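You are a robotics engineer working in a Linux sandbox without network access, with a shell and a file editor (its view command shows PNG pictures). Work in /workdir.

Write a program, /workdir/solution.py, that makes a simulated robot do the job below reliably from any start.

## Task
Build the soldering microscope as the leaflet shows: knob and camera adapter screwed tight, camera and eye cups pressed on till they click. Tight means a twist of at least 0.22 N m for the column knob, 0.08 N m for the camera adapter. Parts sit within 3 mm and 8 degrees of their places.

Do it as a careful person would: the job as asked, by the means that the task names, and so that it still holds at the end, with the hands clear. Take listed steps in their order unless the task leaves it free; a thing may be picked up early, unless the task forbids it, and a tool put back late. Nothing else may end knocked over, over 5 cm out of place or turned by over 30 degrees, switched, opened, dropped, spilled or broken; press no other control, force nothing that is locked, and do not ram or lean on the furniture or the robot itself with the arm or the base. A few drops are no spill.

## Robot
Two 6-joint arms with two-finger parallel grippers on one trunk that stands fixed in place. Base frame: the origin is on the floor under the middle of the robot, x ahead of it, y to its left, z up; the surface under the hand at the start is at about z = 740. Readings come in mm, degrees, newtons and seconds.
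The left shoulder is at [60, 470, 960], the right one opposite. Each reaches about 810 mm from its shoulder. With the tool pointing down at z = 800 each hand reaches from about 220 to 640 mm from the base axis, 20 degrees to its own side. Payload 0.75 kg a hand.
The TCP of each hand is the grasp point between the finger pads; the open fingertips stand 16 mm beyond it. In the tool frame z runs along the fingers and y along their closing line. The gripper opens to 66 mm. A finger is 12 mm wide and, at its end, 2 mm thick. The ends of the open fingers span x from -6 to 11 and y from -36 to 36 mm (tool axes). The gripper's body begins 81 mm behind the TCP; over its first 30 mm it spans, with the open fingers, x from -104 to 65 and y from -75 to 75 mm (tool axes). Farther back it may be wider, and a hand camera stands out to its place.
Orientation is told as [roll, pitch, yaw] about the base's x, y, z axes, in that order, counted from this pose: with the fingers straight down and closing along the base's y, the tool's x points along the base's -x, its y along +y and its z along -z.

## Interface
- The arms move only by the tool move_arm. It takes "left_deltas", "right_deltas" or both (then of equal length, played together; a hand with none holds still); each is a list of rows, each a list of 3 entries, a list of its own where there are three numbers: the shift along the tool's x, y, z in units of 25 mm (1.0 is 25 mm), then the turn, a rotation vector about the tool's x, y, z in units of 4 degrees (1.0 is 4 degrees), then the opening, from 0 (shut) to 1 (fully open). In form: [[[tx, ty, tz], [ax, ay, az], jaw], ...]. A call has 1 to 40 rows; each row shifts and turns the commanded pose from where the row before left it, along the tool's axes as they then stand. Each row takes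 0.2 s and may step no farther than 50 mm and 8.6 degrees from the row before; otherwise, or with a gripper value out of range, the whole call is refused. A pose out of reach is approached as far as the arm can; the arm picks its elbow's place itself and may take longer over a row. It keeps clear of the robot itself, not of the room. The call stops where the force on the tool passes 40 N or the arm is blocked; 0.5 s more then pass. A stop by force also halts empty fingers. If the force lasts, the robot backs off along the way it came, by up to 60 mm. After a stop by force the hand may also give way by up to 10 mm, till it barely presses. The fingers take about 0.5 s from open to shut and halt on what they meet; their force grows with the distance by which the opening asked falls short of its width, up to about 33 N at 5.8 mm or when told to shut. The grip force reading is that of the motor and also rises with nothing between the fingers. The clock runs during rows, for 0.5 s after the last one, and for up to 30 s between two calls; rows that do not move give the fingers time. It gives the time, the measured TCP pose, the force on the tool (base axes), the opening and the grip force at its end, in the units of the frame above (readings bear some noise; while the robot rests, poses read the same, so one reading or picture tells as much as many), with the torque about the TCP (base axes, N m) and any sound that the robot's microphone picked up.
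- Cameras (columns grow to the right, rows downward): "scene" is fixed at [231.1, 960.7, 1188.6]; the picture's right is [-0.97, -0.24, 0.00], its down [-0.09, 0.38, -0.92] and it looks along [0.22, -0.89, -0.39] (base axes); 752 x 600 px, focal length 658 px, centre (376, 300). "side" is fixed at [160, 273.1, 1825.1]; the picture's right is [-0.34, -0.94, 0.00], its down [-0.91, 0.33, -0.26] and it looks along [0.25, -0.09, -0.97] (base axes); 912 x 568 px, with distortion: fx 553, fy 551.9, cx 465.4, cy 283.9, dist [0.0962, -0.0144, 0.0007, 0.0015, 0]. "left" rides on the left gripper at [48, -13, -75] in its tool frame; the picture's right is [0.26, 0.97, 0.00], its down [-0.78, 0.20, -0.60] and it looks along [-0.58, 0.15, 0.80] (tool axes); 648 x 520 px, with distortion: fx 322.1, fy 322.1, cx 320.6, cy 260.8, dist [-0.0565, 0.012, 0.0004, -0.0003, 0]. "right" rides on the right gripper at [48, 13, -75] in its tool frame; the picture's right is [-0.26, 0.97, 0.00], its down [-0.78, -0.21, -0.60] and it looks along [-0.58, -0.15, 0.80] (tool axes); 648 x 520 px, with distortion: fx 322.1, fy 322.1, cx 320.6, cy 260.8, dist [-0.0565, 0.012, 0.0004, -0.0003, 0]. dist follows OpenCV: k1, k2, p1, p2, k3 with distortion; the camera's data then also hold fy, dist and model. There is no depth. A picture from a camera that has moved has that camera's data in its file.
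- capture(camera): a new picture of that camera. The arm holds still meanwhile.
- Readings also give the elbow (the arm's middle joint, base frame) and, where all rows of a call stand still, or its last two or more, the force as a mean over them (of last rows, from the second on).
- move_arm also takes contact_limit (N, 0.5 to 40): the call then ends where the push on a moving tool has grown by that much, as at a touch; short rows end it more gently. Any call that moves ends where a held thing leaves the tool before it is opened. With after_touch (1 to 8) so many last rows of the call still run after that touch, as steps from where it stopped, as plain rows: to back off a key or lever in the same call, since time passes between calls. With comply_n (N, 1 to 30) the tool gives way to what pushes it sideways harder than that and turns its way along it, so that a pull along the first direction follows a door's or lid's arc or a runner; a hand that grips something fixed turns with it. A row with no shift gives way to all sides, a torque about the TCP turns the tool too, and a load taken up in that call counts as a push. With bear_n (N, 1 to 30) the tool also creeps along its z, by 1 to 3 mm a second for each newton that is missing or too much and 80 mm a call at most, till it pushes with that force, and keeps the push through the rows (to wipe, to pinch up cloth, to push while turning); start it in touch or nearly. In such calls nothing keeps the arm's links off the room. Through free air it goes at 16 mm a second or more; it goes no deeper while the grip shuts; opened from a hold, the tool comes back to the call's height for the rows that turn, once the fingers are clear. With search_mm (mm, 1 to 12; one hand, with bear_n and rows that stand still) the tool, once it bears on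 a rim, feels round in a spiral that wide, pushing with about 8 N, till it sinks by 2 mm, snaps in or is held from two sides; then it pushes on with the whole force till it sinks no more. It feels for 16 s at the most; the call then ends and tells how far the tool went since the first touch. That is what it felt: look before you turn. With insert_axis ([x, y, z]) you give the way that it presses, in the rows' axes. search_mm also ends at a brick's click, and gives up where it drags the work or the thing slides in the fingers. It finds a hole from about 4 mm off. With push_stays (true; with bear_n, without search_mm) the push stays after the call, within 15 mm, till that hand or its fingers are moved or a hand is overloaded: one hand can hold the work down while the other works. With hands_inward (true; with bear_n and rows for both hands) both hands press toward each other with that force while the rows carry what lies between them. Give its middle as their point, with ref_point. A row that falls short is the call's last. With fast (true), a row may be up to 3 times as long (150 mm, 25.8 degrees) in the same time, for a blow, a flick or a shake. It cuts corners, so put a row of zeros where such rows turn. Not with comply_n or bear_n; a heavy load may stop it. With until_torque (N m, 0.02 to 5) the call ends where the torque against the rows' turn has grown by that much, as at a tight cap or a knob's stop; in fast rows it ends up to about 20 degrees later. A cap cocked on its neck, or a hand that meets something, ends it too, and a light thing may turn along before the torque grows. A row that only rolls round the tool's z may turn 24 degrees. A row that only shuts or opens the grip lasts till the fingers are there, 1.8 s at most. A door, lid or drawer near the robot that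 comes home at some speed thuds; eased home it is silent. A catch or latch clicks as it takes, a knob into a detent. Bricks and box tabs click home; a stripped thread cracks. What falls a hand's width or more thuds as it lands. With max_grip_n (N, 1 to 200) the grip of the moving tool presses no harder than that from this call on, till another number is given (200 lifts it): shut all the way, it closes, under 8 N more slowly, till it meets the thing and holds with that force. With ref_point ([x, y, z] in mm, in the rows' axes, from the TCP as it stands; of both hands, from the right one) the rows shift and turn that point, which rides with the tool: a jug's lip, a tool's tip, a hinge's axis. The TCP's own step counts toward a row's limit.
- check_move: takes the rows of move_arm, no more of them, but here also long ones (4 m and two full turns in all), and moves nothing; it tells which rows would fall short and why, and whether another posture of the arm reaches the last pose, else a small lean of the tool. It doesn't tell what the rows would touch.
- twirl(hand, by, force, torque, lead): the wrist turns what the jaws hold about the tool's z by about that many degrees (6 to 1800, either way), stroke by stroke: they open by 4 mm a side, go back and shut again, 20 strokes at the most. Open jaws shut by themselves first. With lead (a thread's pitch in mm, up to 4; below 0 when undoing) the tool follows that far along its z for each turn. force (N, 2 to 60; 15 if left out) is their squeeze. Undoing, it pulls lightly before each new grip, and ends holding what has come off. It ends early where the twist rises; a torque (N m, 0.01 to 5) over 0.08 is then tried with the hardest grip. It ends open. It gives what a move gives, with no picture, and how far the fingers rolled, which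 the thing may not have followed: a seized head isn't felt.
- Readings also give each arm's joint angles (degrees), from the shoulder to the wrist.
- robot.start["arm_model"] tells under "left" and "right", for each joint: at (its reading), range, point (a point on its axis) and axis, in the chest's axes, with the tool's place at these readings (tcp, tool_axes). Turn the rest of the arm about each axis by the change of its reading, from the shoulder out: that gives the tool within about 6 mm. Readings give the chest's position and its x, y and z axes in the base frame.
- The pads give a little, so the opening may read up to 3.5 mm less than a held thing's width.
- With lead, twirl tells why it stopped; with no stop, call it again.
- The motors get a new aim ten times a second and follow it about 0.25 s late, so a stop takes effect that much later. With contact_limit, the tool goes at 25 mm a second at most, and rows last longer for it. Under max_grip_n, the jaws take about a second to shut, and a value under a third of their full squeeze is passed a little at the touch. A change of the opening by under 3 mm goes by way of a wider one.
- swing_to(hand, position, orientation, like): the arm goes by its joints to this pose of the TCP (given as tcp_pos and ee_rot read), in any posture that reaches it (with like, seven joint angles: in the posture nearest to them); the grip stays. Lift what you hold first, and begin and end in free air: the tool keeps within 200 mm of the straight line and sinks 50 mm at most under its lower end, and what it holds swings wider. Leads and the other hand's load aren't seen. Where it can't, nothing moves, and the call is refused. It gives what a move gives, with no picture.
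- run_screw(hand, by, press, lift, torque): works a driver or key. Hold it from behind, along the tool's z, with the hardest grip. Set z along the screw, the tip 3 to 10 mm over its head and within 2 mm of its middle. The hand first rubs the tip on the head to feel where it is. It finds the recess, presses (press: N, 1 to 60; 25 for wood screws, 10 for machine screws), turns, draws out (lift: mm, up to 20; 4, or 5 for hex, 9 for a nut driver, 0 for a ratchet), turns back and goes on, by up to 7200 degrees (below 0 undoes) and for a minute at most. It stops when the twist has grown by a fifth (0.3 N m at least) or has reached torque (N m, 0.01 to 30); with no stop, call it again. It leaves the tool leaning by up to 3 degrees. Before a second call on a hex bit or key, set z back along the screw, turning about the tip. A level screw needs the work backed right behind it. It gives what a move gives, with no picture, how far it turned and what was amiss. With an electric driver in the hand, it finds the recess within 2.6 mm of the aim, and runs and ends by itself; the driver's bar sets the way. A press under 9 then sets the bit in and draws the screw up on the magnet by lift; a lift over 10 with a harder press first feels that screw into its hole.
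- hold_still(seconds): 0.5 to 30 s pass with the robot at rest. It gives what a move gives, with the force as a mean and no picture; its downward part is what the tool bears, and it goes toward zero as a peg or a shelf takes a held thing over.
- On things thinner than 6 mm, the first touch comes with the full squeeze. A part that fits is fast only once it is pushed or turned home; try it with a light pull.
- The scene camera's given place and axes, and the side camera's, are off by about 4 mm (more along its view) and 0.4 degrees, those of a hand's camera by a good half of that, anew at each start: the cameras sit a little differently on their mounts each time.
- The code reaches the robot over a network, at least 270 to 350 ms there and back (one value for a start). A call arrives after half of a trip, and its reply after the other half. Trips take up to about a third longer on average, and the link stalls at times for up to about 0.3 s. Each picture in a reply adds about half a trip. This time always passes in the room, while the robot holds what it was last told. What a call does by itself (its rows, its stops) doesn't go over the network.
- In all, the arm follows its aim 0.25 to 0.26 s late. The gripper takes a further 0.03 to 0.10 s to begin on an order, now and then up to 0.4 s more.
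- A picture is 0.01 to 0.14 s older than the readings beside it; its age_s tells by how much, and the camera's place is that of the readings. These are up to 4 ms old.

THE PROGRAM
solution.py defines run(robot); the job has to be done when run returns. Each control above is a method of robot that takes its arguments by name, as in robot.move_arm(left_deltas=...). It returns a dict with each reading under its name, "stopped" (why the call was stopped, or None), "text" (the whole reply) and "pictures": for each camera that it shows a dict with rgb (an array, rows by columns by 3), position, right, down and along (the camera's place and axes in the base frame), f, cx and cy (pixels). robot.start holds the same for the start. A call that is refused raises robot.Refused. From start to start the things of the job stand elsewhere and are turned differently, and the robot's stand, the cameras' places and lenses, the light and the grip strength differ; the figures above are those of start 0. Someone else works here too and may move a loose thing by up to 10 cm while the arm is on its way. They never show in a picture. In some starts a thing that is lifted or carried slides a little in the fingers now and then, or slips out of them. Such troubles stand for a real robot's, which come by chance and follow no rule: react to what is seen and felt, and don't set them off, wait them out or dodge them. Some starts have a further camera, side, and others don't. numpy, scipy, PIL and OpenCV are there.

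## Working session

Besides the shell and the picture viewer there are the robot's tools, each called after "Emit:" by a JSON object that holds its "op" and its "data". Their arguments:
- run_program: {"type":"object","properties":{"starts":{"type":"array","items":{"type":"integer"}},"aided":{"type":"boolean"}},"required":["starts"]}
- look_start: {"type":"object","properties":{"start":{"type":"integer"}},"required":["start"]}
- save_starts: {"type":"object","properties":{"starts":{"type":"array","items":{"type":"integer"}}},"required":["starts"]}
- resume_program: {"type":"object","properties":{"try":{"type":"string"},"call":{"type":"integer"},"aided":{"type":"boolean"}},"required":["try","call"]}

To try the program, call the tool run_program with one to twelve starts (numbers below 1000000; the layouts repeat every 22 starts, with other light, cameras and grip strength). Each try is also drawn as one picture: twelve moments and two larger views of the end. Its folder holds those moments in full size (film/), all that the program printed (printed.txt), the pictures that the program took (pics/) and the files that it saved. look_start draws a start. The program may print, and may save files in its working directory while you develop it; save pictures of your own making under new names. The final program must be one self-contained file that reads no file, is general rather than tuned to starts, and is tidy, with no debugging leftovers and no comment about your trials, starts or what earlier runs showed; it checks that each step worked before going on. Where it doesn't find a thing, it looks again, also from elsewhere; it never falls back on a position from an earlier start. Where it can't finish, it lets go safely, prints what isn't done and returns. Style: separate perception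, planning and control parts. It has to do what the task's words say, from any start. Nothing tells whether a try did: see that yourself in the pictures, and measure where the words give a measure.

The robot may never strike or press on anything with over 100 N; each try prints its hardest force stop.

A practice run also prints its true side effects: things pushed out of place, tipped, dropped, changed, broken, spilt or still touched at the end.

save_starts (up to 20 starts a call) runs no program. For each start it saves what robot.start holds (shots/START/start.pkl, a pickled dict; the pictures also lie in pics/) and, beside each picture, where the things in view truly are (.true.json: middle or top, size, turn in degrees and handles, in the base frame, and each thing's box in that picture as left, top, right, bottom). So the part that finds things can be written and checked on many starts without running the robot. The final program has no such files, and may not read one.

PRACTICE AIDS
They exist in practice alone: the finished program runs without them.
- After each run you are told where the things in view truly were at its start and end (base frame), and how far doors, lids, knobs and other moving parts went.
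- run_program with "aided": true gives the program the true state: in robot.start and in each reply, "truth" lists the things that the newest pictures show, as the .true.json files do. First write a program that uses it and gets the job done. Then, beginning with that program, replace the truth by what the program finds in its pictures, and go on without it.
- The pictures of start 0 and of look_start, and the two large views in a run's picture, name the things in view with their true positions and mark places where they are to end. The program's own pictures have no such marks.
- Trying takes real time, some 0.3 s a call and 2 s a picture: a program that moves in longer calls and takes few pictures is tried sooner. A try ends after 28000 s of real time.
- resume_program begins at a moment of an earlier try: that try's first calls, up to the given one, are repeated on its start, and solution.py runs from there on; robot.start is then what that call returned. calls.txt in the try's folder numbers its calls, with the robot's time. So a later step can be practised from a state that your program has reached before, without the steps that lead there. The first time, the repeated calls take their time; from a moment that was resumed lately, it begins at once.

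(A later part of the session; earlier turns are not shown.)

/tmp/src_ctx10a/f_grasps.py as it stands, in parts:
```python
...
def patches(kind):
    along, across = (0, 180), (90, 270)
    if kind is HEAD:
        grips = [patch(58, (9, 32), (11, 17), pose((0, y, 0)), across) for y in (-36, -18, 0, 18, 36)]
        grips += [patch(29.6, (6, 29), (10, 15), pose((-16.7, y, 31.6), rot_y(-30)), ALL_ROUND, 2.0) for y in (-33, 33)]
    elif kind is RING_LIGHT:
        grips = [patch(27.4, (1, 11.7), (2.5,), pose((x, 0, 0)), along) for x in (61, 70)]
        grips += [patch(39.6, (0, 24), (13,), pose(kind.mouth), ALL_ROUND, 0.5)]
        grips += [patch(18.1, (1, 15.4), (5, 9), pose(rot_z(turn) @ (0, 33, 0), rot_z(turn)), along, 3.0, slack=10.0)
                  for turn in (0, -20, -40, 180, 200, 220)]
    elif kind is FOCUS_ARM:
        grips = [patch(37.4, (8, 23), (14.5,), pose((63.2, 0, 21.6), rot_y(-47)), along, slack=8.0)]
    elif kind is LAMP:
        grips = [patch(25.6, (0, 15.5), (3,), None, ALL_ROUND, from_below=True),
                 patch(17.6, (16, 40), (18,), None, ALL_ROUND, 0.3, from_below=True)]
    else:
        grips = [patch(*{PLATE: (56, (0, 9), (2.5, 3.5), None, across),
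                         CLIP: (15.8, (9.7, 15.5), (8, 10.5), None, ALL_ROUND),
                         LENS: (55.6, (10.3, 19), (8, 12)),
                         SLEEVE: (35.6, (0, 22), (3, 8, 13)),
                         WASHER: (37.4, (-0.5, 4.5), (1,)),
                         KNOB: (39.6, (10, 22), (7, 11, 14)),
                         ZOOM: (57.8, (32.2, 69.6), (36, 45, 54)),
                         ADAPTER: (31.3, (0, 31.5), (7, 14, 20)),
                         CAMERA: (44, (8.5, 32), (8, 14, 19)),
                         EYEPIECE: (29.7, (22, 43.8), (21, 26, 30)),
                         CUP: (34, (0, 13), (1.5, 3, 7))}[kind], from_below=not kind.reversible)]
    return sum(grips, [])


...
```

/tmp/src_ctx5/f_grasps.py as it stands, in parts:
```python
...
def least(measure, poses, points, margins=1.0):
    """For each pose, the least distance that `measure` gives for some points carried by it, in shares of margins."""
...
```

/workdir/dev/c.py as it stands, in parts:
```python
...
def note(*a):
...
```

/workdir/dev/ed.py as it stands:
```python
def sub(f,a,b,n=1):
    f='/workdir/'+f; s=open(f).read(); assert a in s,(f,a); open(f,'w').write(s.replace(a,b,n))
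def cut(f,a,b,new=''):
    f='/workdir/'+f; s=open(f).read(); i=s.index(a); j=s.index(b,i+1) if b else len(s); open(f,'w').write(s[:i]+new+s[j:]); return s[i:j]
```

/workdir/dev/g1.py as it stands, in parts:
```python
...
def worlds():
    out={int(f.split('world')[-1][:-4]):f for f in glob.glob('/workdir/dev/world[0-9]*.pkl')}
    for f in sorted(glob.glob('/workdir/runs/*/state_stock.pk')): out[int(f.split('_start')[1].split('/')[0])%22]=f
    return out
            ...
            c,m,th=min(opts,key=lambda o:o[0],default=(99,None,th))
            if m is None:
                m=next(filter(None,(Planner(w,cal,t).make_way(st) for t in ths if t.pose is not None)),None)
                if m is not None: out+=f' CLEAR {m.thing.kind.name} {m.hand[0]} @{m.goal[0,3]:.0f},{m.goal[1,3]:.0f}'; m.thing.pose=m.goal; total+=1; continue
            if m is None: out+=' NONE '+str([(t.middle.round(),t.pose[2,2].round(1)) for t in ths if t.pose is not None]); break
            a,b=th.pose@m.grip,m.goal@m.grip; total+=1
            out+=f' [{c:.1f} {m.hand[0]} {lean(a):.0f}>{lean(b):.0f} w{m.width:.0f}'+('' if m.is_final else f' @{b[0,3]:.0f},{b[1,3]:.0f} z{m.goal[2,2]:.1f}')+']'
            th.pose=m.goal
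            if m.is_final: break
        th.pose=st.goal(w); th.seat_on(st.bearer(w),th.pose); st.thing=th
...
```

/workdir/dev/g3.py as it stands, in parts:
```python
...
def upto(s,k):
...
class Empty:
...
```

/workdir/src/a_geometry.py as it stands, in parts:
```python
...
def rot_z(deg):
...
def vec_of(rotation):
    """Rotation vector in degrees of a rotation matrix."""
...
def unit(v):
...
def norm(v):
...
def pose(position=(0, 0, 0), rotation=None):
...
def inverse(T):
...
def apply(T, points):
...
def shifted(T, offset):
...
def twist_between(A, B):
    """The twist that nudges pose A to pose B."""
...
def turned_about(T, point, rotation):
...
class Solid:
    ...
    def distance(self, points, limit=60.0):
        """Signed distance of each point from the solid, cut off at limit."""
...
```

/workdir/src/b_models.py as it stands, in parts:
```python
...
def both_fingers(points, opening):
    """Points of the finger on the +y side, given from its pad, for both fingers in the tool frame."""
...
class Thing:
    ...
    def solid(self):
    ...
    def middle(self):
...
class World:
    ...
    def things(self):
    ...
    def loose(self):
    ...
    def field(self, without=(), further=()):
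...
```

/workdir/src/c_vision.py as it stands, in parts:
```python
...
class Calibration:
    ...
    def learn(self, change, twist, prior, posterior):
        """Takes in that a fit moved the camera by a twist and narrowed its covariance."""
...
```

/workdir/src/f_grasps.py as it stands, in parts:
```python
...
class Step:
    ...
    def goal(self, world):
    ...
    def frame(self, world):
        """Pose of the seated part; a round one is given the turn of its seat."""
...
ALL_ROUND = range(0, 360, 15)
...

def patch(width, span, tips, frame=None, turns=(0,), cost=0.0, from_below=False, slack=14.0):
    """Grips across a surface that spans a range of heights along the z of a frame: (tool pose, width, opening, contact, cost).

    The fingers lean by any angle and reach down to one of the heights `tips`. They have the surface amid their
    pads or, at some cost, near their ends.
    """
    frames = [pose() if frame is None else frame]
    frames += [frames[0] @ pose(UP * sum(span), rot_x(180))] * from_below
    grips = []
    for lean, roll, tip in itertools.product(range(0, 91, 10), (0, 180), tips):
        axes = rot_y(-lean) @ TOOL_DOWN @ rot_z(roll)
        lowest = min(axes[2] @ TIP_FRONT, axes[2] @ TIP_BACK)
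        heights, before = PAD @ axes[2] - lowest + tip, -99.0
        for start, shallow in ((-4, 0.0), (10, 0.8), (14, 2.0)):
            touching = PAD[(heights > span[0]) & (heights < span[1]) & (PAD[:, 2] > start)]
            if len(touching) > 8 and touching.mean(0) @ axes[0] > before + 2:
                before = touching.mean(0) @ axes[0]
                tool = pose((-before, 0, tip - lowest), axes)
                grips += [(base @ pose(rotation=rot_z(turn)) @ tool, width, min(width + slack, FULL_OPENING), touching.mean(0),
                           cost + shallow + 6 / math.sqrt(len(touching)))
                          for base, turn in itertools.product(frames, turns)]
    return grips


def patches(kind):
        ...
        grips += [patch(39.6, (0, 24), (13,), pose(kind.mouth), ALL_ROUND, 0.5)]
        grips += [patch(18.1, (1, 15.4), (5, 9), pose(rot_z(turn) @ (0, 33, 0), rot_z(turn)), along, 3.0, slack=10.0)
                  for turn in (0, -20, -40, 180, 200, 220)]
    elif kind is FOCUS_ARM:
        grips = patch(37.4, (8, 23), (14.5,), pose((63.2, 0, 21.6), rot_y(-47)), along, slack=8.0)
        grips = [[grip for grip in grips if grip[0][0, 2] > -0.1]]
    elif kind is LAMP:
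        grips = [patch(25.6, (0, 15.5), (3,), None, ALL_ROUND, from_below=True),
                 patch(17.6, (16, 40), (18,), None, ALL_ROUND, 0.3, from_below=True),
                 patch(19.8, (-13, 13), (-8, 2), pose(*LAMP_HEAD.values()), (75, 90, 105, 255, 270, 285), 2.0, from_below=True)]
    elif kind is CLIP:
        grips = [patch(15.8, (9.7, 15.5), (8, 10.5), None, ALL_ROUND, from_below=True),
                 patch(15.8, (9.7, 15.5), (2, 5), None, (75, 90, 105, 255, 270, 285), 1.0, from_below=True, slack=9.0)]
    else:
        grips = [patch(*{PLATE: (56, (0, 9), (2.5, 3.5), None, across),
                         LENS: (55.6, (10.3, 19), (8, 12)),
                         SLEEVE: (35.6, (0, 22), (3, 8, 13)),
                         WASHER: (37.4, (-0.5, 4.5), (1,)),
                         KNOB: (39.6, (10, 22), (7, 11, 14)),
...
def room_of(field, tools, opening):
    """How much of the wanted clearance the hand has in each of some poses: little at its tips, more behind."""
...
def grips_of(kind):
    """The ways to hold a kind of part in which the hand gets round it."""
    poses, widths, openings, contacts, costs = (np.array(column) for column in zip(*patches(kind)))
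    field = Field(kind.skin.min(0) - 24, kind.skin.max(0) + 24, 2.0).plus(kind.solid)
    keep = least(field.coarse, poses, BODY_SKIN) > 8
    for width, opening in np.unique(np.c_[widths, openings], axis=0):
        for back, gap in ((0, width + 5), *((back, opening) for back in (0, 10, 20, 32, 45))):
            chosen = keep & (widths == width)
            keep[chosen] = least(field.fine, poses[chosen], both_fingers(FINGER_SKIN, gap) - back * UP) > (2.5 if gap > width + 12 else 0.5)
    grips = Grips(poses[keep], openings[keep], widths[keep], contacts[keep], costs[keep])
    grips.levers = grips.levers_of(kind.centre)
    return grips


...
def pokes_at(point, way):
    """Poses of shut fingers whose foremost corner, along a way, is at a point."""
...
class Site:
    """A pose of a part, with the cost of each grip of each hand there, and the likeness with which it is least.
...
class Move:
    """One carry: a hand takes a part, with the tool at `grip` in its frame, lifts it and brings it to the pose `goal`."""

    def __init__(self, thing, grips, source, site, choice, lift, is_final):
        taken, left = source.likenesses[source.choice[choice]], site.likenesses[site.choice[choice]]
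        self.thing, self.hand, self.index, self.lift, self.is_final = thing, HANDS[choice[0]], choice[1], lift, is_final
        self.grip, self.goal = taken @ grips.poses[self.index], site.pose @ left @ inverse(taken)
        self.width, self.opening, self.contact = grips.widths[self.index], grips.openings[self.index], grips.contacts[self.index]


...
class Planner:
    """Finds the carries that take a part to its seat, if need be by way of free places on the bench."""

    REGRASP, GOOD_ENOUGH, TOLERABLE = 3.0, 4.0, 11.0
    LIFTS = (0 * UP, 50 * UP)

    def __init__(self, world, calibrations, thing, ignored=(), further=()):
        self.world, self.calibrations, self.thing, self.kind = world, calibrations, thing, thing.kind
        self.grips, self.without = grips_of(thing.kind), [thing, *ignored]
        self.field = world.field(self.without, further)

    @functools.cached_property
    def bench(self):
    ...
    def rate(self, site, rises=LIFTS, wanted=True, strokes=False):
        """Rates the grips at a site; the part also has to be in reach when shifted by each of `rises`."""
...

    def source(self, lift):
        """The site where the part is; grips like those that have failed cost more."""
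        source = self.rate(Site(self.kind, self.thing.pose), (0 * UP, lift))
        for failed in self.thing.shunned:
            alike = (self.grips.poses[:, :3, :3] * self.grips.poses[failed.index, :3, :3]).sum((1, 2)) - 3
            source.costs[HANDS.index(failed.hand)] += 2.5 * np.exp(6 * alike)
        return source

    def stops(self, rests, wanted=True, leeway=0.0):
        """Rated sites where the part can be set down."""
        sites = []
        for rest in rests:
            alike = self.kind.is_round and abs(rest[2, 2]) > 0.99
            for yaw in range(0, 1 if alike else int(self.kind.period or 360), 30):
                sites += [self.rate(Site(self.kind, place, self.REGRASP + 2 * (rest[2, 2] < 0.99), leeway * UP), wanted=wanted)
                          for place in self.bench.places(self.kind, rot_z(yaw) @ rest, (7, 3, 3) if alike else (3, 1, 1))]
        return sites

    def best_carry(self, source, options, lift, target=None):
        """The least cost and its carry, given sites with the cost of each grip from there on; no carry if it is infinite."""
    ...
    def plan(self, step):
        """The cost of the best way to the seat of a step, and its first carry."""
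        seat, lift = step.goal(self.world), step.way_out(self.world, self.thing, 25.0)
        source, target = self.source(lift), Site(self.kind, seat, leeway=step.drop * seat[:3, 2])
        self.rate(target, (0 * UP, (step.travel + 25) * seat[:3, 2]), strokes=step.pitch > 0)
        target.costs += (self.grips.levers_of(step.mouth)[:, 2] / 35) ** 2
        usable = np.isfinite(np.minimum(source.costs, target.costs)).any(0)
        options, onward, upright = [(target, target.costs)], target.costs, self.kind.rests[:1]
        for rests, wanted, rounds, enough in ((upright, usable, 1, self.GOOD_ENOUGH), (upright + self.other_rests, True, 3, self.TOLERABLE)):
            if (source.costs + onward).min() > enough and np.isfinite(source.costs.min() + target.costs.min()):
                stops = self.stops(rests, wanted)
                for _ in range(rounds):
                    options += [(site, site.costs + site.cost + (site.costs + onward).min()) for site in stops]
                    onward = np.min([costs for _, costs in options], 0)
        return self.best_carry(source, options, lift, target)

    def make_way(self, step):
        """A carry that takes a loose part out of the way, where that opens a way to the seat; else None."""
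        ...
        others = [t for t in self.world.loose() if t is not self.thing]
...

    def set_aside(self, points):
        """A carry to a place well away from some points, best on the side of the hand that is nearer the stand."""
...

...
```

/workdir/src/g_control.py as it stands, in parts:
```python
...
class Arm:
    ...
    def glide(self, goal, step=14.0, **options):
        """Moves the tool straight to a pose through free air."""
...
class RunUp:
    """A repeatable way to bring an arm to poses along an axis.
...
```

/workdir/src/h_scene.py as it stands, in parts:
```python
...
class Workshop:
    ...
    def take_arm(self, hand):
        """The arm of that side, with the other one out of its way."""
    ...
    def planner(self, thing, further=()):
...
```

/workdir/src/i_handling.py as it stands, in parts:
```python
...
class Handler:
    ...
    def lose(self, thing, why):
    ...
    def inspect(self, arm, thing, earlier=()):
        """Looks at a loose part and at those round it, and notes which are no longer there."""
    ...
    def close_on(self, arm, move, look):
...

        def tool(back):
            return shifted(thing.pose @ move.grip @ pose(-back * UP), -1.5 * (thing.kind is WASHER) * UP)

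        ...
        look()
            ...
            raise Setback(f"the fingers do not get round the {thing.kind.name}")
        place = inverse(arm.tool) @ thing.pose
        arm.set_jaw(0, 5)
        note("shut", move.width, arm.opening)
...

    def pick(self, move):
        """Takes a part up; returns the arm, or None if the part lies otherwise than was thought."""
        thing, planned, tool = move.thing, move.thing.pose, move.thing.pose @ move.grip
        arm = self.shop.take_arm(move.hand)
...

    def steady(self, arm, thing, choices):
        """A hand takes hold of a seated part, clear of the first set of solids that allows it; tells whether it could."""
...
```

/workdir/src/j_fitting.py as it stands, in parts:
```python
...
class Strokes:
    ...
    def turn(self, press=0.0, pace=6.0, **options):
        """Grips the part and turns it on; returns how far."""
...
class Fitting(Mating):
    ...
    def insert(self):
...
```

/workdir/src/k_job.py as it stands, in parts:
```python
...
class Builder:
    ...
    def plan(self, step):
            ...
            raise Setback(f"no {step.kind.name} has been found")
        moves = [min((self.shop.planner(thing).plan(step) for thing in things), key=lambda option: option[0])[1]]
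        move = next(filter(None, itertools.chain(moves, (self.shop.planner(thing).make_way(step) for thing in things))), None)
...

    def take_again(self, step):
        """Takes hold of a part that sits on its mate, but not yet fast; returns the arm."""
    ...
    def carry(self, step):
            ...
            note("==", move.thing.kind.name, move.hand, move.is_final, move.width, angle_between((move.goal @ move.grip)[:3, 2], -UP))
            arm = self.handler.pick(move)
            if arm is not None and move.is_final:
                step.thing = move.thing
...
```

```bash
cd /workdir && cat > /tmp/e5.py <<'E'
import sys; sys.path.insert(0,'/workdir/dev')
from ed import *
f='src/f_grasps.py'
sub(f,''',
                 patch(19.8, (-13, 13), (-8, 2), pose(*LAMP_HEAD.values()), (75, 90, 105, 255, 270, 285), 2.0, from_below=True)]''',']')
cut(f,'    def source(self, lift):','    def stops(self','''    def source(self, lift, turn=0.0):
        """The site where the part is, or a turn from there; grips like those that have failed cost more."""
        source = self.rate(Site(self.kind, turned_about(self.thing.pose, self.thing.middle, rot_z(turn))), (0 * UP, lift))
        source.costs += 2 + abs(turn) / 15 if turn else 0
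        for failed in self.thing.shunned:
            alike = (self.grips.poses[:, :3, :3] * self.grips.poses[failed.index, :3, :3]).sum((1, 2)) - 3
            source.costs[HANDS.index(failed.hand)] += 2.5 * np.exp(6 * alike)
        return source

    def best_source(self, lift):
        """A light part that lies badly may be gripped askew, so that the closing fingers turn it."""
        sources = [self.source(lift)]
        if sources[0].costs.min() > self.GOOD_ENOUGH and self.kind.weight < 0.5 and abs(self.thing.pose[2, 2]) < 0.5:
            careful = Planner(self.world, self.calibrations, self.thing, self.without[1:], [self.thing.solid])
            sources += [careful.source(lift, turn) for turn in (-32, -18, 18, 32)]
        return min(sources, key=lambda source: source.costs.min())

''')
sub(f,'source, target = self.source(lift), Site(','source, target = self.best_source(lift), Site(')
sub(f,'''    """One carry: a hand takes a part, with the tool at `grip` in its frame, lifts it and brings it to the pose `goal`."""
''','''    """One carry: a hand takes a part, with the tool at `grip` in its frame, lifts it and brings it to the pose `goal`.

    The closing fingers move the part by `turn`, in its own frame.
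    """
''')
sub(f,'''        self.width, self.opening, self.contact = grips''','''        self.turn = inverse(thing.pose) @ source.pose
        self.width, self.opening, self.contact = grips''')
f='src/i_handling.py'
sub(f,'return shifted(thing.pose @ move.grip @ pose(-back * UP),','return shifted(thing.pose @ move.turn @ move.grip @ pose(-back * UP),')
sub(f,'place = inverse(arm.tool) @ thing.pose\n','place = inverse(arm.tool) @ thing.pose @ move.turn\n')
sub(f,'move.thing.pose, move.thing.pose @ move.grip','move.thing.pose, move.thing.pose @ move.turn @ move.grip')
sub('dev/g1.py',"a,b=th.pose@m.grip,m.goal@m.grip; total+=1","a,b=th.pose@m.turn@m.grip,m.goal@m.grip; total+=1; out+=f' TURN{norm(vec_of(m.turn[:3,:3])):.0f}'*(norm(vec_of(m.turn[:3,:3]))>1)")
E
python /tmp/e5.py; python dev/g1.py 11 20 & python dev/g1.py 16 3 8; wait
```

```text
== 11 [ 452. -109.  740.] 
  spot lamp       3.9s  NONE [(array([ 657., -110.,  751.]), np.float64(-0.1))]
  zoom body       3.6s  [8.5 r 30>120 w58]
  carries 23 time 47 MB 196
== 20 [506.  37. 740.] 
  stage clip      6.6s  [16.2 l 31>28 w16 @356,180 z0.1] [7.1 l 36>50 w16 @498,565 z1.0] [0.9 l 30>30 w16]
  camera adapter  0.7s  [8.5 r 50>50 w31]
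  carries 23 time 22 MB 215
== 16 [551.  39. 740.] 
  spot lamp       7.6s  [15.2 l 34>36 w26 @454,192 z-0.1] [4.7 l 45>50 w26 @410,-0 z1.0] [0.4 l 40>40 w26]
  ring light      3.4s  [8.7 l 60>60 w40]
  column washer   1.4s  [10.9 r 0>0 w37 @415,-86 z1.0] [5.2 l 50>50 w37]
  column knob     3.5s  [8.8 r 30>30 w40 @408,-3 z1.0] [5.4 l 60>60 w40]
  carries 28 time 66 MB 222
== 3 [ 551. -115.  740.] 
  stage clip      6.3s  [15.5 l 7>6 w16 @401,84 z0.1] [8.2 l 45>40 w16 @350,-18 z1.0] [0.9 r 40>40 w16]
  ring light      4.2s  [14.5 l 40>40 w18 @428,55 z1.0] [5.9 r 50>50 w40]
  carries 24 time 24 MB 224
== 8 [ 453. -211.  740.] 
  carries 22 time 13 MB 228
```

```bash
cd /workdir && cat > /tmp/a.py <<'E'
import sys; sys.path.insert(0,'/workdir/dev')
from g3 import *
w,cal,st=upto(11,4)
th=[t for t in w.parts if t.kind is LAMP and not t.seated][0]
P=Planner(w,cal,th); C=Planner(w,cal,th,[],[th.solid])
print([ (s.frames[:,:3,3].mean(0).round(),len(s)) for s in w.clutter])
for turn in (-60,-45,-32,-18,0,18,32,45,60):
    a,b=P.source(50*UP,turn),C.source(50*UP,turn)
    print(turn,np.isfinite(a.costs).sum(1),a.costs.min(),np.isfinite(b.costs).sum(1),b.costs.min())
print(P.plan(st)); print([(t.kind.name,t.middle.round()) for t in w.loose()])
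E
python /tmp/a.py
```

```text
[(array([ 764., -545.,  750.]), 15), (array([771., 360., 750.]), 14)]
-60 [0 0] inf [0 0] inf
-45 [0 0] inf [0 0] inf
-32 [0 0] inf [0 0] inf
-18 [0 0] inf [0 0] inf
0 [0 0] inf [0 0] inf
18 [0 0] inf [0 0] inf
32 [0 0] inf [0 0] inf
45 [0 0] inf [0 0] inf
60 [0 3] 8.37222233998627 [0 0] inf
(np.float64(inf), None)
[('spot lamp', array([ 657., -110.,  751.])), ('ring light', array([584.,  81., 760.])), ('guard lens', array([ 449., -431.,  758.])), ('spacer sleeve', array([ 307., -500.,  760.])), ('focus arm', array([493., 286., 771.])), ('column washer', array([ 321., -370.,  758.])), ('column knob', array([ 426., -518.,  757.])), ('zoom body', array([ 687., -309.,  769.])), ('prism head', array([ 564., -409.,  781.])), ('camera adapter', array([ 634., -497.,  756.])), ('camera', array([ 634., -199.,  756.])), ('eyepiece', array([487.,  28., 774.])), ('eyepiece', array([ 399., -293.,  773.])), ('eye cup', array([ 461., -354.,  756.])), ('eye cup', array([ 268., -160.,  747.]))]
```

```bash
cd /workdir && cat > /tmp/a.py <<'E'
import sys; sys.path.insert(0,'/workdir/dev')
from g3 import *
w,cal,st=upto(11,4)
th=[t for t in w.parts if t.kind is LAMP and not t.seated][0]
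cam=[t for t in w.parts if t.kind is CAMERA]
for ign in (cam,w.loose()):
  P=Planner(w,cal,th,ign); C=Planner(w,cal,th,ign,[th.solid])
  for turn in (-60,-45,-32,-18,0,18,32,45,60):
    a,b=P.source(50*UP,turn),C.source(50*UP,turn)
    print(turn,np.isfinite(a.costs).sum(1),a.costs.min(),np.isfinite(b.costs).sum(1),b.costs.min())
  print(P.plan(st))
P=Planner(w,cal,cam[0]); s=P.source(50*UP); print(np.isfinite(s.costs).sum(1),s.costs.min(), P.set_aside(np.array([th.middle,P.bench.middle,st.goal(w)[:3,3]])))
E
python /tmp/a.py
```

```text
-60 [0 0] inf [0 0] inf
-45 [0 0] inf [0 0] inf
-32 [0 0] inf [0 0] inf
-18 [0 0] inf [0 0] inf
0 [0 0] inf [0 0] inf
18 [0 0] inf [0 0] inf
32 [0 2] 7.360384087066443 [0 0] inf
45 [0 2] 7.1978590119389345 [0 0] inf
60 [0 5] 8.37222233998627 [0 0] inf
(np.float64(inf), None)
-60 [0 0] inf [0 0] inf
-45 [0 0] inf [0 0] inf
-32 [0 0] inf [0 0] inf
-18 [0 0] inf [0 0] inf
0 [0 0] inf [0 0] inf
18 [0 0] inf [0 0] inf
32 [0 2] 7.360384087066443 [0 0] inf
45 [0 2] 7.1978590119389345 [0 0] inf
60 [0 5] 8.37222233998627 [0 0] inf
(np.float64(inf), None)
[ 0 42] 0.18851902897095615 <load.Move object at 0x7f2ed6ea0440>
```

```bash
cd /workdir && cat > /tmp/a.py <<'E'
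import sys; sys.path.insert(0,'/workdir/dev')
from g3 import *
w,cal,st=upto(11,4)
th=[t for t in w.parts if t.kind is LAMP and not t.seated][0]
P=Planner(w,cal,th,w.loose()); P.field=Empty()
for turn in (0,18,32):
    s=P.source(50*UP,turn); g=P.grips; print('turn',turn)
    n=0
    for i in np.argsort(s.costs[1]):
        if not np.isfinite(s.costs[1,i]): break
        T=s.pose@g.poses[i]; o=g.openings[i]
        parts={'tip':both_fingers(FINGERTIP,o),'shank':both_fingers(FINGER_SHANK,o),'body':BODY_SKIN,'wrist':WRIST_SKIN}
        def room(solid):
            return min((float((solid.distance(apply(T,p))/np.minimum(5.2-.16*p[:,2],18)).min()),k) for k,p in parts.items())
        R={k:room(so) for k,so in (('table',TABLE),('mat',w.mat.solid),('stand',w.stand.solid),('leaf',w.leaflet.solid),('self',th.solid))}
        if R['table'][0]<0: continue
        n+=1
        if n<22: print(f' w{g.widths[i]:.0f} c{s.costs[1,i]:.1f} z',T[:3,2],'y',T[:3,1],{k:(round(v[0],1),v[1]) for k,v in R.items() if v[0]<.6})
    print(n)
E
python /tmp/a.py
```

```text
turn 0
 w26 c0.5 z [ 0.69  0.1  -0.71] y [ 0.11 -0.99 -0.03] {'mat': (0.2, 'body'), 'stand': (-0.8, 'body')}
 w26 c0.5 z [ 0.81  0.11 -0.58] y [-0.11  0.99  0.03] {'table': (0.5, 'body'), 'mat': (-0.1, 'body'), 'stand': (-0.8, 'body')}
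 w26 c0.6 z [ 0.69  0.1  -0.71] y [-0.11  0.99  0.03] {'table': (0.6, 'tip'), 'stand': (-0.7, 'body')}
 w26 c0.9 z [ 0.56  0.09 -0.82] y [ 0.11 -0.99 -0.03] {'stand': (-0.6, 'body')}
 w26 c0.9 z [ 0.71 -0.07 -0.7 ] y [ 0.13 -0.96  0.23] {'table': (0.1, 'tip'), 'mat': (-0.3, 'shank'), 'stand': (-0.7, 'body')}
 w26 c1.0 z [ 0.69  0.1  -0.71] y [ 0.11 -0.99 -0.03] {'mat': (0.3, 'body'), 'stand': (-0.8, 'body')}
 w26 c1.0 z [ 0.81  0.11 -0.58] y [-0.11  0.99  0.03] {'mat': (0.1, 'body'), 'stand': (-0.8, 'body')}
 w26 c1.0 z [ 0.82 -0.02 -0.57] y [-0.13  0.96 -0.23] {'table': (0.4, 'body'), 'mat': (-0.1, 'body'), 'stand': (-0.9, 'body')}
 w26 c1.0 z [ 0.69  0.1  -0.71] y [-0.11  0.99  0.03] {'stand': (-0.7, 'body')}
 w26 c1.2 z [ 0.56  0.09 -0.82] y [-0.11  0.99  0.03] {'table': (0.2, 'tip'), 'stand': (-0.7, 'body')}
 w26 c1.3 z [ 0.54  0.28 -0.79] y [-0.08  0.96  0.28] {'stand': (-1.0, 'body')}
 w26 c1.4 z [ 0.71 -0.07 -0.7 ] y [ 0.13 -0.96  0.23] {'mat': (0.1, 'body'), 'stand': (-0.7, 'body')}
 w26 c1.4 z [ 0.56  0.09 -0.82] y [ 0.11 -0.99 -0.03] {'stand': (-0.6, 'body')}
 w26 c1.6 z [ 0.56  0.09 -0.82] y [-0.11  0.99  0.03] {'stand': (-0.7, 'body')}
 w26 c1.7 z [ 0.54  0.28 -0.79] y [ 0.08 -0.96 -0.28] {'stand': (-0.6, 'shank')}
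 w26 c1.9 z [ 0.71 -0.07 -0.7 ] y [-0.13  0.96 -0.23] {'mat': (0.6, 'shank'), 'stand': (-0.9, 'body')}
 w26 c2.0 z [ 0.79  0.23 -0.56] y [-0.08  0.96  0.28] {'table': (0.3, 'body'), 'mat': (-0.2, 'body'), 'stand': (-0.9, 'shank')}
 w26 c2.1 z [ 0.39  0.29 -0.87] y [ 0.08 -0.96 -0.28] {'stand': (-0.4, 'body')}
 w26 c2.1 z [ 0.39  0.29 -0.87] y [-0.08  0.96  0.28] {'stand': (-0.5, 'body')}
 w26 c2.4 z [ 0.68  0.26 -0.69] y [-0.08  0.96  0.28] {'stand': (-0.9, 'body')}
 w26 c2.5 z [ 0.68  0.26 -0.69] y [ 0.08 -0.96 -0.28] {'table': (0.5, 'body'), 'mat': (0.0, 'body'), 'stand': (-0.9, 'shank')}
21
turn 18
 w26 c3.8 z [ 0.51  0.25 -0.82] y [-0.41  0.91  0.03] {'table': (0.2, 'tip'), 'stand': (-0.9, 'body'), 'self': (-0.2, 'tip')}
 w26 c4.2 z [ 0.7   0.16 -0.7 ] y [ 0.42 -0.88  0.23] {'table': (0.1, 'tip'), 'mat': (-0.3, 'tip'), 'stand': (-0.8, 'shank'), 'self': (-0.1, 'tip')}
 w26 c4.3 z [ 0.51  0.25 -0.82] y [-0.41  0.91  0.03] {'stand': (-0.8, 'shank'), 'self': (-0.1, 'tip')}
 w26 c4.3 z [ 0.43  0.44 -0.79] y [-0.37  0.88  0.28] {'stand': (-0.3, 'body'), 'self': (-0.0, 'tip')}
 w26 c4.4 z [ 0.59  0.07 -0.8 ] y [-0.42  0.88 -0.23] {'stand': (-0.9, 'shank'), 'self': (0.0, 'tip')}
 w26 c4.6 z [ 0.7   0.16 -0.7 ] y [-0.42  0.88 -0.23] {'mat': (0.4, 'tip'), 'stand': (-0.8, 'shank'), 'self': (0.0, 'tip')}
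 w26 c4.7 z [ 0.7   0.16 -0.7 ] y [ 0.42 -0.88  0.23] {'mat': (0.1, 'tip'), 'stand': (-0.8, 'shank'), 'self': (0.0, 'tip')}
 w26 c4.9 z [ 0.59  0.07 -0.8 ] y [ 0.42 -0.88  0.23] {'mat': (0.5, 'tip'), 'stand': (-0.8, 'shank'), 'self': (-0.2, 'tip')}
 w26 c5.0 z [ 0.79  0.23 -0.57] y [-0.42  0.88 -0.23] {'table': (0.4, 'body'), 'mat': (-0.2, 'tip'), 'stand': (-0.9, 'body'), 'self': (0.0, 'tip')}
 w26 c6.6 z [ 0.28  0.4  -0.87] y [-0.37  0.88  0.28] {'stand': (-0.4, 'body'), 'self': (0.1, 'tip')}
 w26 c7.4 z [ 0.37  0.19 -0.91] y [-0.41  0.91  0.03] {'table': (0.1, 'tip'), 'stand': (-0.6, 'body'), 'self': (-0.2, 'tip')}
 w26 c7.8 z [ 0.37  0.19 -0.91] y [-0.41  0.91  0.03] {'stand': (-0.4, 'shank'), 'self': (-0.1, 'tip')}
12
turn 32
 w26 c4.7 z [ 0.43  0.37 -0.82] y [-0.62  0.78  0.03] {'table': (0.2, 'tip'), 'stand': (-0.3, 'body'), 'self': (-1.4, 'tip')}
 w26 c5.2 z [ 0.43  0.37 -0.82] y [-0.62  0.78  0.03] {'stand': (-0.3, 'shank'), 'self': (-0.6, 'tip')}
 w26 c5.2 z [ 0.44  0.58 -0.69] y [-0.57  0.77  0.28] {'stand': (0.1, 'body'), 'self': (-1.4, 'tip')}
 w26 c5.3 z [ 0.55  0.21 -0.8 ] y [-0.62  0.75 -0.23] {'stand': (-0.9, 'shank'), 'self': (-1.0, 'tip')}
 w26 c5.3 z [ 0.44  0.58 -0.69] y [ 0.57 -0.77 -0.28] {'table': (0.5, 'body'), 'mat': (0.0, 'body'), 'stand': (0.4, 'body'), 'self': (-1.5, 'tip')}
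 w26 c5.4 z [ 0.43  0.37 -0.82] y [ 0.62 -0.78 -0.03] {'stand': (-0.5, 'body'), 'self': (-1.4, 'tip')}
 w26 c5.5 z [ 0.31  0.53 -0.79] y [-0.57  0.77  0.28] {'stand': (0.4, 'body'), 'self': (-1.2, 'tip')}
 w26 c5.6 z [ 0.55  0.62 -0.56] y [-0.57  0.77  0.28] {'table': (0.3, 'body'), 'mat': (-0.2, 'body'), 'stand': (-0.4, 'body'), 'self': (-1.5, 'tip')}
 w26 c5.7 z [ 0.31  0.53 -0.79] y [ 0.57 -0.77 -0.28] {'stand': (0.4, 'body'), 'self': (-1.2, 'tip')}
 w26 c5.9 z [ 0.43  0.37 -0.82] y [ 0.62 -0.78 -0.03] {'stand': (-0.3, 'shank'), 'self': (-0.6, 'tip')}
 w26 c6.1 z [ 0.54  0.45 -0.71] y [-0.62  0.78  0.03] {'table': (0.6, 'tip'), 'mat': (0.5, 'tip'), 'stand': (-0.4, 'body'), 'self': (-0.8, 'tip')}
 w26 c6.3 z [ 0.54  0.45 -0.71] y [ 0.62 -0.78 -0.03] {'mat': (0.2, 'body'), 'stand': (-0.5, 'body'), 'self': (-0.8, 'tip')}
 w26 c6.5 z [ 0.54  0.45 -0.71] y [-0.62  0.78  0.03] {'stand': (-0.3, 'shank'), 'self': (-0.6, 'tip')}
 w26 c6.8 z [ 0.54  0.45 -0.71] y [ 0.62 -0.78 -0.03] {'mat': (0.3, 'body'), 'stand': (-0.3, 'body'), 'self': (-0.7, 'tip')}
 w26 c7.4 z [ 0.45  0.1  -0.89] y [-0.62  0.75 -0.23] {'stand': (-0.7, 'body'), 'self': (-1.2, 'tip')}
 w26 c8.7 z [ 0.31  0.28 -0.91] y [-0.62  0.78  0.03] {'table': (0.1, 'tip'), 'stand': (-0.3, 'body'), 'self': (-1.3, 'tip')}
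 w26 c9.1 z [ 0.31  0.28 -0.91] y [-0.62  0.78  0.03] {'stand': (-0.3, 'body'), 'self': (-0.7, 'tip')}
17
```

```bash
cd /workdir && cat > /tmp/e6.py <<'E'
import sys; sys.path.insert(0,'/workdir/dev')
from ed import *
f='src/f_grasps.py'
sub(f,'''patch(17.6, (16, 40), (18,), None, ALL_ROUND, 0.3, from_below=True)]''','''patch(17.6, (16, 40), (18,), None, ALL_ROUND, 0.3, from_below=True),
                 patch(17.6, (16, 40), (21,), None, range(5, 360, 10), 1.0, from_below=True, slack=8.0, leans=(60, 70, 80))]''')
sub(f,'from_below=False, slack=14.0):','from_below=False, slack=14.0, leans=range(0, 91, 10)):')
sub(f,'itertools.product(range(0, 91, 10), (0, 180), tips)','itertools.product(leans, (0, 180), tips)')
sub(f,'chosen = keep & (widths == width)','chosen = keep & (widths == width) & (openings == opening)')
E
python /tmp/e6.py; cat > /tmp/a.py <<'E'
import sys; sys.path.insert(0,'/workdir/dev')
from g3 import *
w,cal,st=upto(11,4)
th=[t for t in w.parts if t.kind is LAMP and not t.seated][0]
cam=[t for t in w.parts if t.kind is CAMERA]
for ign in ([],cam):
  P=Planner(w,cal,th,ign); C=Planner(w,cal,th,ign,[th.solid]); g=P.grips; print(len(g))
  for turn in (0,18,32):
    a,b=P.source(50*UP,turn),C.source(50*UP,turn)
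    print(turn,np.isfinite(a.costs).sum(1),a.costs.min(),np.isfinite(b.costs).sum(1),b.costs.min())
    for i in np.argsort(a.costs[1])[:4]:
        T=a.pose@g.poses[i]
        if np.isfinite(a.costs[1,i]): print('    ',round(a.costs[1,i],1),g.widths[i],T[:3,2],T[:3,1],g.contacts[i],room_of(P.field,T[None],g.openings[i]))
  print(P.plan(st))
E
python /tmp/a.py
```

```text
3581
0 [0 0] inf [0 0] inf
18 [0 0] inf [0 0] inf
32 [0 0] inf [0 0] inf
(np.float64(inf), None)
3581
0 [0 0] inf [0 0] inf
18 [0 0] inf [0 0] inf
32 [0 2] 7.360384087066443 [0 0] inf
     7.4 25.6 [ 0.31  0.53 -0.79] [ 0.57 -0.77 -0.28] [ 3.43  0.   13.4 ] [0.42]
     7.9 25.6 [ 0.31  0.53 -0.79] [-0.57  0.77  0.28] [ 3.27  0.   13.33] [0.3]
(np.float64(inf), None)
```

```bash
cd /workdir && cat > /tmp/a.py <<'E'
import sys; sys.path.insert(0,'/workdir/dev')
from g3 import *
w,cal,st=upto(11,4)
th=[t for t in w.parts if t.kind is LAMP and not t.seated][0]
P=Planner(w,cal,th,w.loose()); P.field=Empty()
s=P.source(50*UP,0); g=P.grips
for i in np.argsort(s.costs[1]):
    if not np.isfinite(s.costs[1,i]): break
    T=s.pose@g.poses[i]; o=g.openings[i]
    parts={'tip':both_fingers(FINGERTIP,o),'shank':both_fingers(FINGER_SHANK,o),'body':BODY_SKIN,'wrist':WRIST_SKIN}
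    def room(solid):
        return min((float((solid.distance(apply(T,p))/np.minimum(5.2-.16*p[:,2],18)).min()),k) for k,p in parts.items())
    R={k:room(so) for k,so in (('table',TABLE),('mat',w.mat.solid),('stand',w.stand.solid),('leaf',w.leaflet.solid))}
    if R['stand'][0]<0 or R['table'][0]<-1.5: continue
    print(f' w{g.widths[i]:.0f} o{o:.0f} c{s.costs[1,i]:.1f} z',T[:3,2],'y',T[:3,1],g.contacts[i],{k:(round(v[0],1),v[1]) for k,v in R.items() if v[0]<.9})
E
python /tmp/a.py
```

```text
 w18 o26 c3.0 z [ 0.37  0.68 -0.64] y [-0.01  0.69  0.72] [ 3.27  0.   13.33] {'table': (-0.9, 'tip'), 'mat': (0.3, 'shank'), 'stand': (0.3, 'body')}
 w18 o26 c3.3 z [ 0.37  0.77 -0.52] y [-0.02 -0.56 -0.83] [ 3.27  0.   13.33] {'table': (-0.9, 'tip'), 'mat': (-0.2, 'body'), 'stand': (0.1, 'body')}
 w18 o26 c3.4 z [ 0.37  0.56 -0.74] y [-0.03  0.8   0.59] [ 3.27  0.   13.33] {'table': (-0.5, 'tip'), 'stand': (0.2, 'body')}
 w26 o40 c4.2 z [ 0.2   0.71 -0.68] y [-0.01  0.69  0.72] [ 3.5  0.  15.5] {'table': (-1.4, 'tip'), 'mat': (0.2, 'shank'), 'stand': (0.8, 'shank')}
```

```bash
cd /workdir && cat > /tmp/e7.py <<'E'
import sys; sys.path.insert(0,'/workdir/dev')
from ed import *
f='src/f_grasps.py'
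sub(f,''',
                 patch(17.6, (16, 40), (21,), None, range(5, 360, 10), 1.0, from_below=True, slack=8.0, leans=(60, 70, 80))]''',']')
sub(f,'from_below=False, slack=14.0, leans=range(0, 91, 10)):','from_below=False, slack=14.0):')
sub(f,'itertools.product(leans, (0, 180), tips)','itertools.product(range(0, 91, 10), (0, 180), tips)')
cut(f,'    def source(self, lift, turn=0.0):','    def stops(self','''    def source(self, lift):
        """The site where the part is; grips like those that have failed cost more."""
        source = self.rate(Site(self.kind, self.thing.pose), (0 * UP, lift))
        for failed in self.thing.shunned:
            alike = (self.grips.poses[:, :3, :3] * self.grips.poses[failed.index, :3, :3]).sum((1, 2)) - 3
            source.costs[HANDS.index(failed.hand)] += 2.5 * np.exp(6 * alike)
        return source

''')
sub(f,'source, target = self.best_source(lift), Site(','source, target = self.source(lift), Site(')
sub(f,'''brings it to the pose `goal`.

    The closing fingers move the part by `turn`, in its own frame.
    """
''','''brings it to the pose `goal`."""
''')
sub(f,'''        self.turn = inverse(thing.pose) @ source.pose
''','')
cut(f,'    def make_way(self, step):','    def set_aside(self','''    def plan_drag(self, _step):
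        """The cost and the move with which shut fingers drag a part that no hand can take to where one can."""
        thing, options = self.thing, [(np.inf, None)]
        fingers = Planner(self.world, self.calibrations, thing, self.without[1:], [thing.solid])
        centre, skin = apply(thing.pose, self.kind.centre), apply(thing.pose, self.kind.skin)
        for turn in range(0, 360 if np.isinf(self.source(self.LIFTS[1]).costs.min()) else 0, 20):
            way = rot_z(turn) @ (1, 0, 0)
            path = np.array([pose(far * way + 6 * UP) for far in np.linspace(15, self.DRAG, 5)])
            if least(self.field.fine, path, skin).min() > 4:
                ease = self.rate(Site(self.kind, shifted(thing.pose, self.DRAG * way))).costs.min()
                inline = skin[np.abs((skin - centre) @ np.cross(UP, way)) < 8]
                behind = centre + way * (((inline - centre) @ way).min() - 15)
                fingers.grips = pokes_at(np.r_[behind[:2], skin[:, 2].min() + 5.5], way)
                start, end = (fingers.rate(Site(STAND, pose(far * way))) for far in (0, self.DRAG + 10))
                options.append(fingers.best_carry(start, [(end, end.costs + ease)], (self.DRAG + 10) * way))
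        return min(options, key=lambda option: option[0])

    def make_way(self, step, method):
        """A carry that takes a loose part out of the way, where a method of planning then finds a move; else None."""
        points = np.array([self.thing.middle, self.bench.middle, step.goal(self.world)[:3, 3]])
        others = [t for t in self.world.loose() if t is not self.thing]
        others.sort(key=lambda t: t.solid.distance(points, 999).min())
        for count in range(1, min(len(others), 8) + 1):
            if method(Planner(self.world, self.calibrations, self.thing, others[:count]), step)[1] is not None:
                moves = (Planner(self.world, self.calibrations, t).set_aside(points) for t in others[count - 1::-1])
                return next(filter(None, moves), None)
        return None

''')
sub(f,'REGRASP, GOOD_ENOUGH, TOLERABLE = 3.0, 4.0, 11.0','REGRASP, GOOD_ENOUGH, TOLERABLE, DRAG = 3.0, 4.0, 11.0, 70.0')
f='src/i_handling.py'
sub(f,'thing.pose @ move.turn @ move.grip @ pose(-back * UP),','thing.pose @ move.grip @ pose(-back * UP),')
sub(f,'place = inverse(arm.tool) @ thing.pose @ move.turn\n','place = inverse(arm.tool) @ thing.pose\n')
sub(f,'move.thing.pose @ move.turn @ move.grip','move.thing.pose @ move.grip')
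sub(f,'''    def steady(self, arm, thing, choices):''','''    def drag(self, move):
        """Lowers shut fingers behind a part and draws it along the bench; it then has to be looked for."""
        arm = self.shop.take_arm(move.hand)
        self.moves[arm.hand], arm.jaw = move, 0.0
        self.shop.go(arm, [shifted(move.grip, rise * UP) for rise in (40, 60)])
        run_up = RunUp(arm, move.grip, UP)
        run_up.to(shifted(move.grip, 20 * UP))
        arm.learn(shifted(move.grip, 20 * UP), 0.9)
        self.inspect(arm, move.thing)
        run_up.to(move.grip)
        note("drag", twist_between(move.grip, arm.tool)[:3], move.lift)
        arm.glide(shifted(move.grip, move.lift), 6.0)
        note("dragged", twist_between(move.grip, arm.tool)[:3], arm.force)
        arm.glide(shifted(arm.tool, 40 * UP - 8 * unit(move.lift)))
        move.thing.pose = shifted(move.thing.pose, move.lift)
        raise self.lose(move.thing, "first had to be dragged within reach")

    def steady(self, arm, thing, choices):''')
f='src/k_job.py'
cut(f,'''        moves = [min((self.shop.planner(thing).plan(step)''','    def take_again(self, step):','''        planners = [self.shop.planner(thing) for thing in things]
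        for method in (Planner.plan, Planner.plan_drag):
            best = min((method(planner, step) for planner in planners), key=lambda option: option[0])[1]
            move = best or next(filter(None, (planner.make_way(step, method) for planner in planners)), None)
            if move is not None:
                return move
        raise self.handler.lose(things[0], "seems to lie where no hand can take it")

''')
sub(f,'''            arm = self.handler.pick(move)
''','''            arm = self.handler.pick(move) if move.opening else self.handler.drag(move)
''')
sub('dev/g1.py',"a,b=th.pose@m.turn@m.grip,m.goal@m.grip; total+=1; out+=f' TURN{norm(vec_of(m.turn[:3,:3])):.0f}'*(norm(vec_of(m.turn[:3,:3]))>1)","a,b=th.pose@m.grip,m.goal@m.grip; total+=1")
cut('dev/g1.py',"            if m is None:\n                m=next(","            if m is None: out+=' NONE",'''            if m is None:
                m=next(filter(None,(Planner(w,cal,t).make_way(st,Planner.plan) for t in ths if t.pose is not None)),None)
                if m is None and th.pose is not None:
                    c,m=Planner(w,cal,th).plan_drag(st)
                    if m is not None: out+=f' DRAG {c:.1f} {m.hand[0]} {m.lift} z{m.grip[:3,2]} at{m.grip[:3,3]}'; th.pose=shifted(th.pose,m.lift*7/8); continue
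                    m=Planner(w,cal,th).make_way(st,Planner.plan_drag)
                if m is not None: out+=f' CLEAR {m.thing.kind.name} {m.hand[0]} @{m.goal[0,3]:.0f},{m.goal[1,3]:.0f}'; m.thing.pose=m.goal; total+=1; continue
''')
E
python /tmp/e7.py; python dev/g1.py 11
```

```text
== 11 [ 452. -109.  740.] 
  spot lamp       6.0s  NONE [(array([ 657., -110.,  751.]), np.float64(-0.1))]
  zoom body       2.2s  [8.5 r 30>120 w58]
  carries 23 time 39 MB 196
```

```bash
cd /workdir && cat > /tmp/a.py <<'E'
import sys; sys.path.insert(0,'/workdir/dev')
from g3 import *
w,cal,st=upto(11,4)
thing=th=[t for t in w.parts if t.kind is LAMP and not t.seated][0]
cam=[t for t in w.parts if t.kind is CAMERA]
self=Planner(w,cal,th,cam)
fingers = Planner(self.world, self.calibrations, thing, self.without[1:], [thing.solid])
centre, skin = apply(thing.pose, self.kind.centre), apply(thing.pose, self.kind.skin)
print(centre,skin[:,2].min())
for turn in range(0, 360, 20):
    way = rot_z(turn) @ (1, 0, 0)
    path = np.array([pose(far * way + 6 * UP) for far in np.linspace(15, self.DRAG, 5)])
    print(turn,least(self.field.fine, path, skin).min().round(1),end=' ')
    ease = self.rate(Site(self.kind, shifted(thing.pose, self.DRAG * way))).costs.min()
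    inline = skin[np.abs((skin - centre) @ np.cross(UP, way)) < 8]
    behind = centre + way * (((inline - centre) @ way).min() - 15)
    fingers.grips = pokes_at(np.r_[behind[:2], skin[:, 2].min() + 5.5], way)
    start, end = (fingers.rate(Site(STAND, pose(far * way))) for far in (0, self.DRAG + 10))
    print(ease,behind,np.isfinite(start.costs).sum(),np.isfinite(end.costs).sum(),(start.costs+end.costs).min())
E
python /tmp/a.py
```

```text
[ 655.57 -108.4   751.15] 739.1359004585885
0 -1.5 inf [ 607.32 -108.4   751.15] 0 0 inf
20 -1.4 inf [ 610.03 -124.98  751.15] 0 0 inf
40 -1.3 inf [ 619.13 -138.98  751.15] 2 0 inf
60 3.8 inf [ 638.71 -137.61  751.15] 8 0 inf
80 5.1 inf [ 651.32 -132.47  751.15] 9 0 inf
100 1.7 inf [ 660.6  -136.96  751.15] 12 0 inf
120 -2.3 inf [ 673.61 -139.65  751.15] 4 0 inf
140 -6.8 inf [ 688.47 -136.01  751.15] 8 0 inf
160 -6.9 inf [ 695.41 -122.9   751.15] 2 0 inf
180 -6.9 inf [ 702.52 -108.4   751.15] 0 0 inf
200 -6.9 inf [701.78 -91.58 751.15] 0 0 inf
220 -6.8 inf [690.01 -79.51 751.15] 0 7 inf
240 -2.3 inf [675.07 -74.62 751.15] 0 18 inf
260 1.7 1.1258155678753612 [660.32 -81.44 751.15] 0 27 inf
280 5.1 1.0054748022905382 [651.12 -83.17 751.15] 0 23 inf
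300 5.1 1.7520276907947152 [640.79 -82.81 751.15] 0 11 inf
320 -1.0 2.799940476230417 [623.79 -81.74 751.15] 0 1 inf
340 -1.1 4.712387142371805 [609.14 -91.5  751.15] 0 0 inf
```

```bash
cd /workdir && cat > /tmp/a.py <<'E'
import sys; sys.path.insert(0,'/workdir/dev')
from g3 import *
w,cal,st=upto(11,4)
thing=th=[t for t in w.parts if t.kind is LAMP and not t.seated][0]
cam=[t for t in w.parts if t.kind is CAMERA]
fingers = Planner(w,cal,thing,cam,[thing.solid]); bare=Planner(w,cal,thing,cam)
way=rot_z(280)@(1,0,0)
for x in (632,645,658,672,686):
  for y in (-92,-86,-80):
    for z in (745,749):
        out=[]
        for f in (fingers,bare):
            f.grips=pokes_at(np.array([x,y,z]),way); s=f.rate(Site(STAND,pose())); i=s.costs[1].argmin()
            out.append(f'{np.isfinite(s.costs).sum():3d} {s.costs.min():.1f} {f.grips.poses[i,:3,2]}')
        print(x,y,z,*out)
E
python /tmp/a.py
```

```text
632 -92 745   0 inf [ 0.34  0.   -0.94]   0 inf [ 0.34  0.   -0.94]
632 -92 749   0 inf [ 0.34  0.   -0.94]   0 inf [ 0.34  0.   -0.94]
632 -86 745   0 inf [ 0.34  0.   -0.94]   0 inf [ 0.34  0.   -0.94]
632 -86 749   0 inf [ 0.34  0.   -0.94]   0 inf [ 0.34  0.   -0.94]
632 -80 745   0 inf [ 0.34  0.   -0.94]   0 inf [ 0.34  0.   -0.94]
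632 -80 749   0 inf [ 0.34  0.   -0.94]   0 inf [ 0.34  0.   -0.94]
645 -92 745   0 inf [ 0.34  0.   -0.94]   0 inf [ 0.34  0.   -0.94]
645 -92 749   0 inf [ 0.34  0.   -0.94]   0 inf [ 0.34  0.   -0.94]
645 -86 745   0 inf [ 0.34  0.   -0.94]   0 inf [ 0.34  0.   -0.94]
645 -86 749   0 inf [ 0.34  0.   -0.94]   0 inf [ 0.34  0.   -0.94]
645 -80 745   0 inf [ 0.34  0.   -0.94]   0 inf [ 0.34  0.   -0.94]
645 -80 749   0 inf [ 0.34  0.   -0.94]   0 inf [ 0.34  0.   -0.94]
658 -92 745   0 inf [ 0.34  0.   -0.94]   0 inf [ 0.34  0.   -0.94]
658 -92 749   0 inf [ 0.34  0.   -0.94]   0 inf [ 0.34  0.   -0.94]
658 -86 745   0 inf [ 0.34  0.   -0.94]   0 inf [ 0.34  0.   -0.94]
658 -86 749   0 inf [ 0.34  0.   -0.94]   0 inf [ 0.34  0.   -0.94]
658 -80 745   0 inf [ 0.34  0.   -0.94]   0 inf [ 0.34  0.   -0.94]
658 -80 749   0 inf [ 0.34  0.   -0.94]   0 inf [ 0.34  0.   -0.94]
672 -92 745   0 inf [ 0.34  0.   -0.94]   0 inf [ 0.34  0.   -0.94]
672 -92 749   0 inf [ 0.34  0.   -0.94]   0 inf [ 0.34  0.   -0.94]
672 -86 745   0 inf [ 0.34  0.   -0.94]   0 inf [ 0.34  0.   -0.94]
672 -86 749   0 inf [ 0.34  0.   -0.94]   0 inf [ 0.34  0.   -0.94]
672 -80 745   0 inf [ 0.34  0.   -0.94]   0 inf [ 0.34  0.   -0.94]
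672 -80 749   0 inf [ 0.34  0.   -0.94]   0 inf [ 0.34  0.   -0.94]
686 -92 745   0 inf [ 0.34  0.   -0.94]   0 inf [ 0.34  0.   -0.94]
686 -92 749   0 inf [ 0.34  0.   -0.94]   0 inf [ 0.34  0.   -0.94]
686 -86 745   0 inf [ 0.34  0.   -0.94]   0 inf [ 0.34  0.   -0.94]
686 -86 749   0 inf [ 0.34  0.   -0.94]   0 inf [ 0.34  0.   -0.94]
686 -80 745   0 inf [ 0.34  0.   -0.94]   0 inf [ 0.34  0.   -0.94]
686 -80 749   0 inf [ 0.34  0.   -0.94]   0 inf [ 0.34  0.   -0.94]
```

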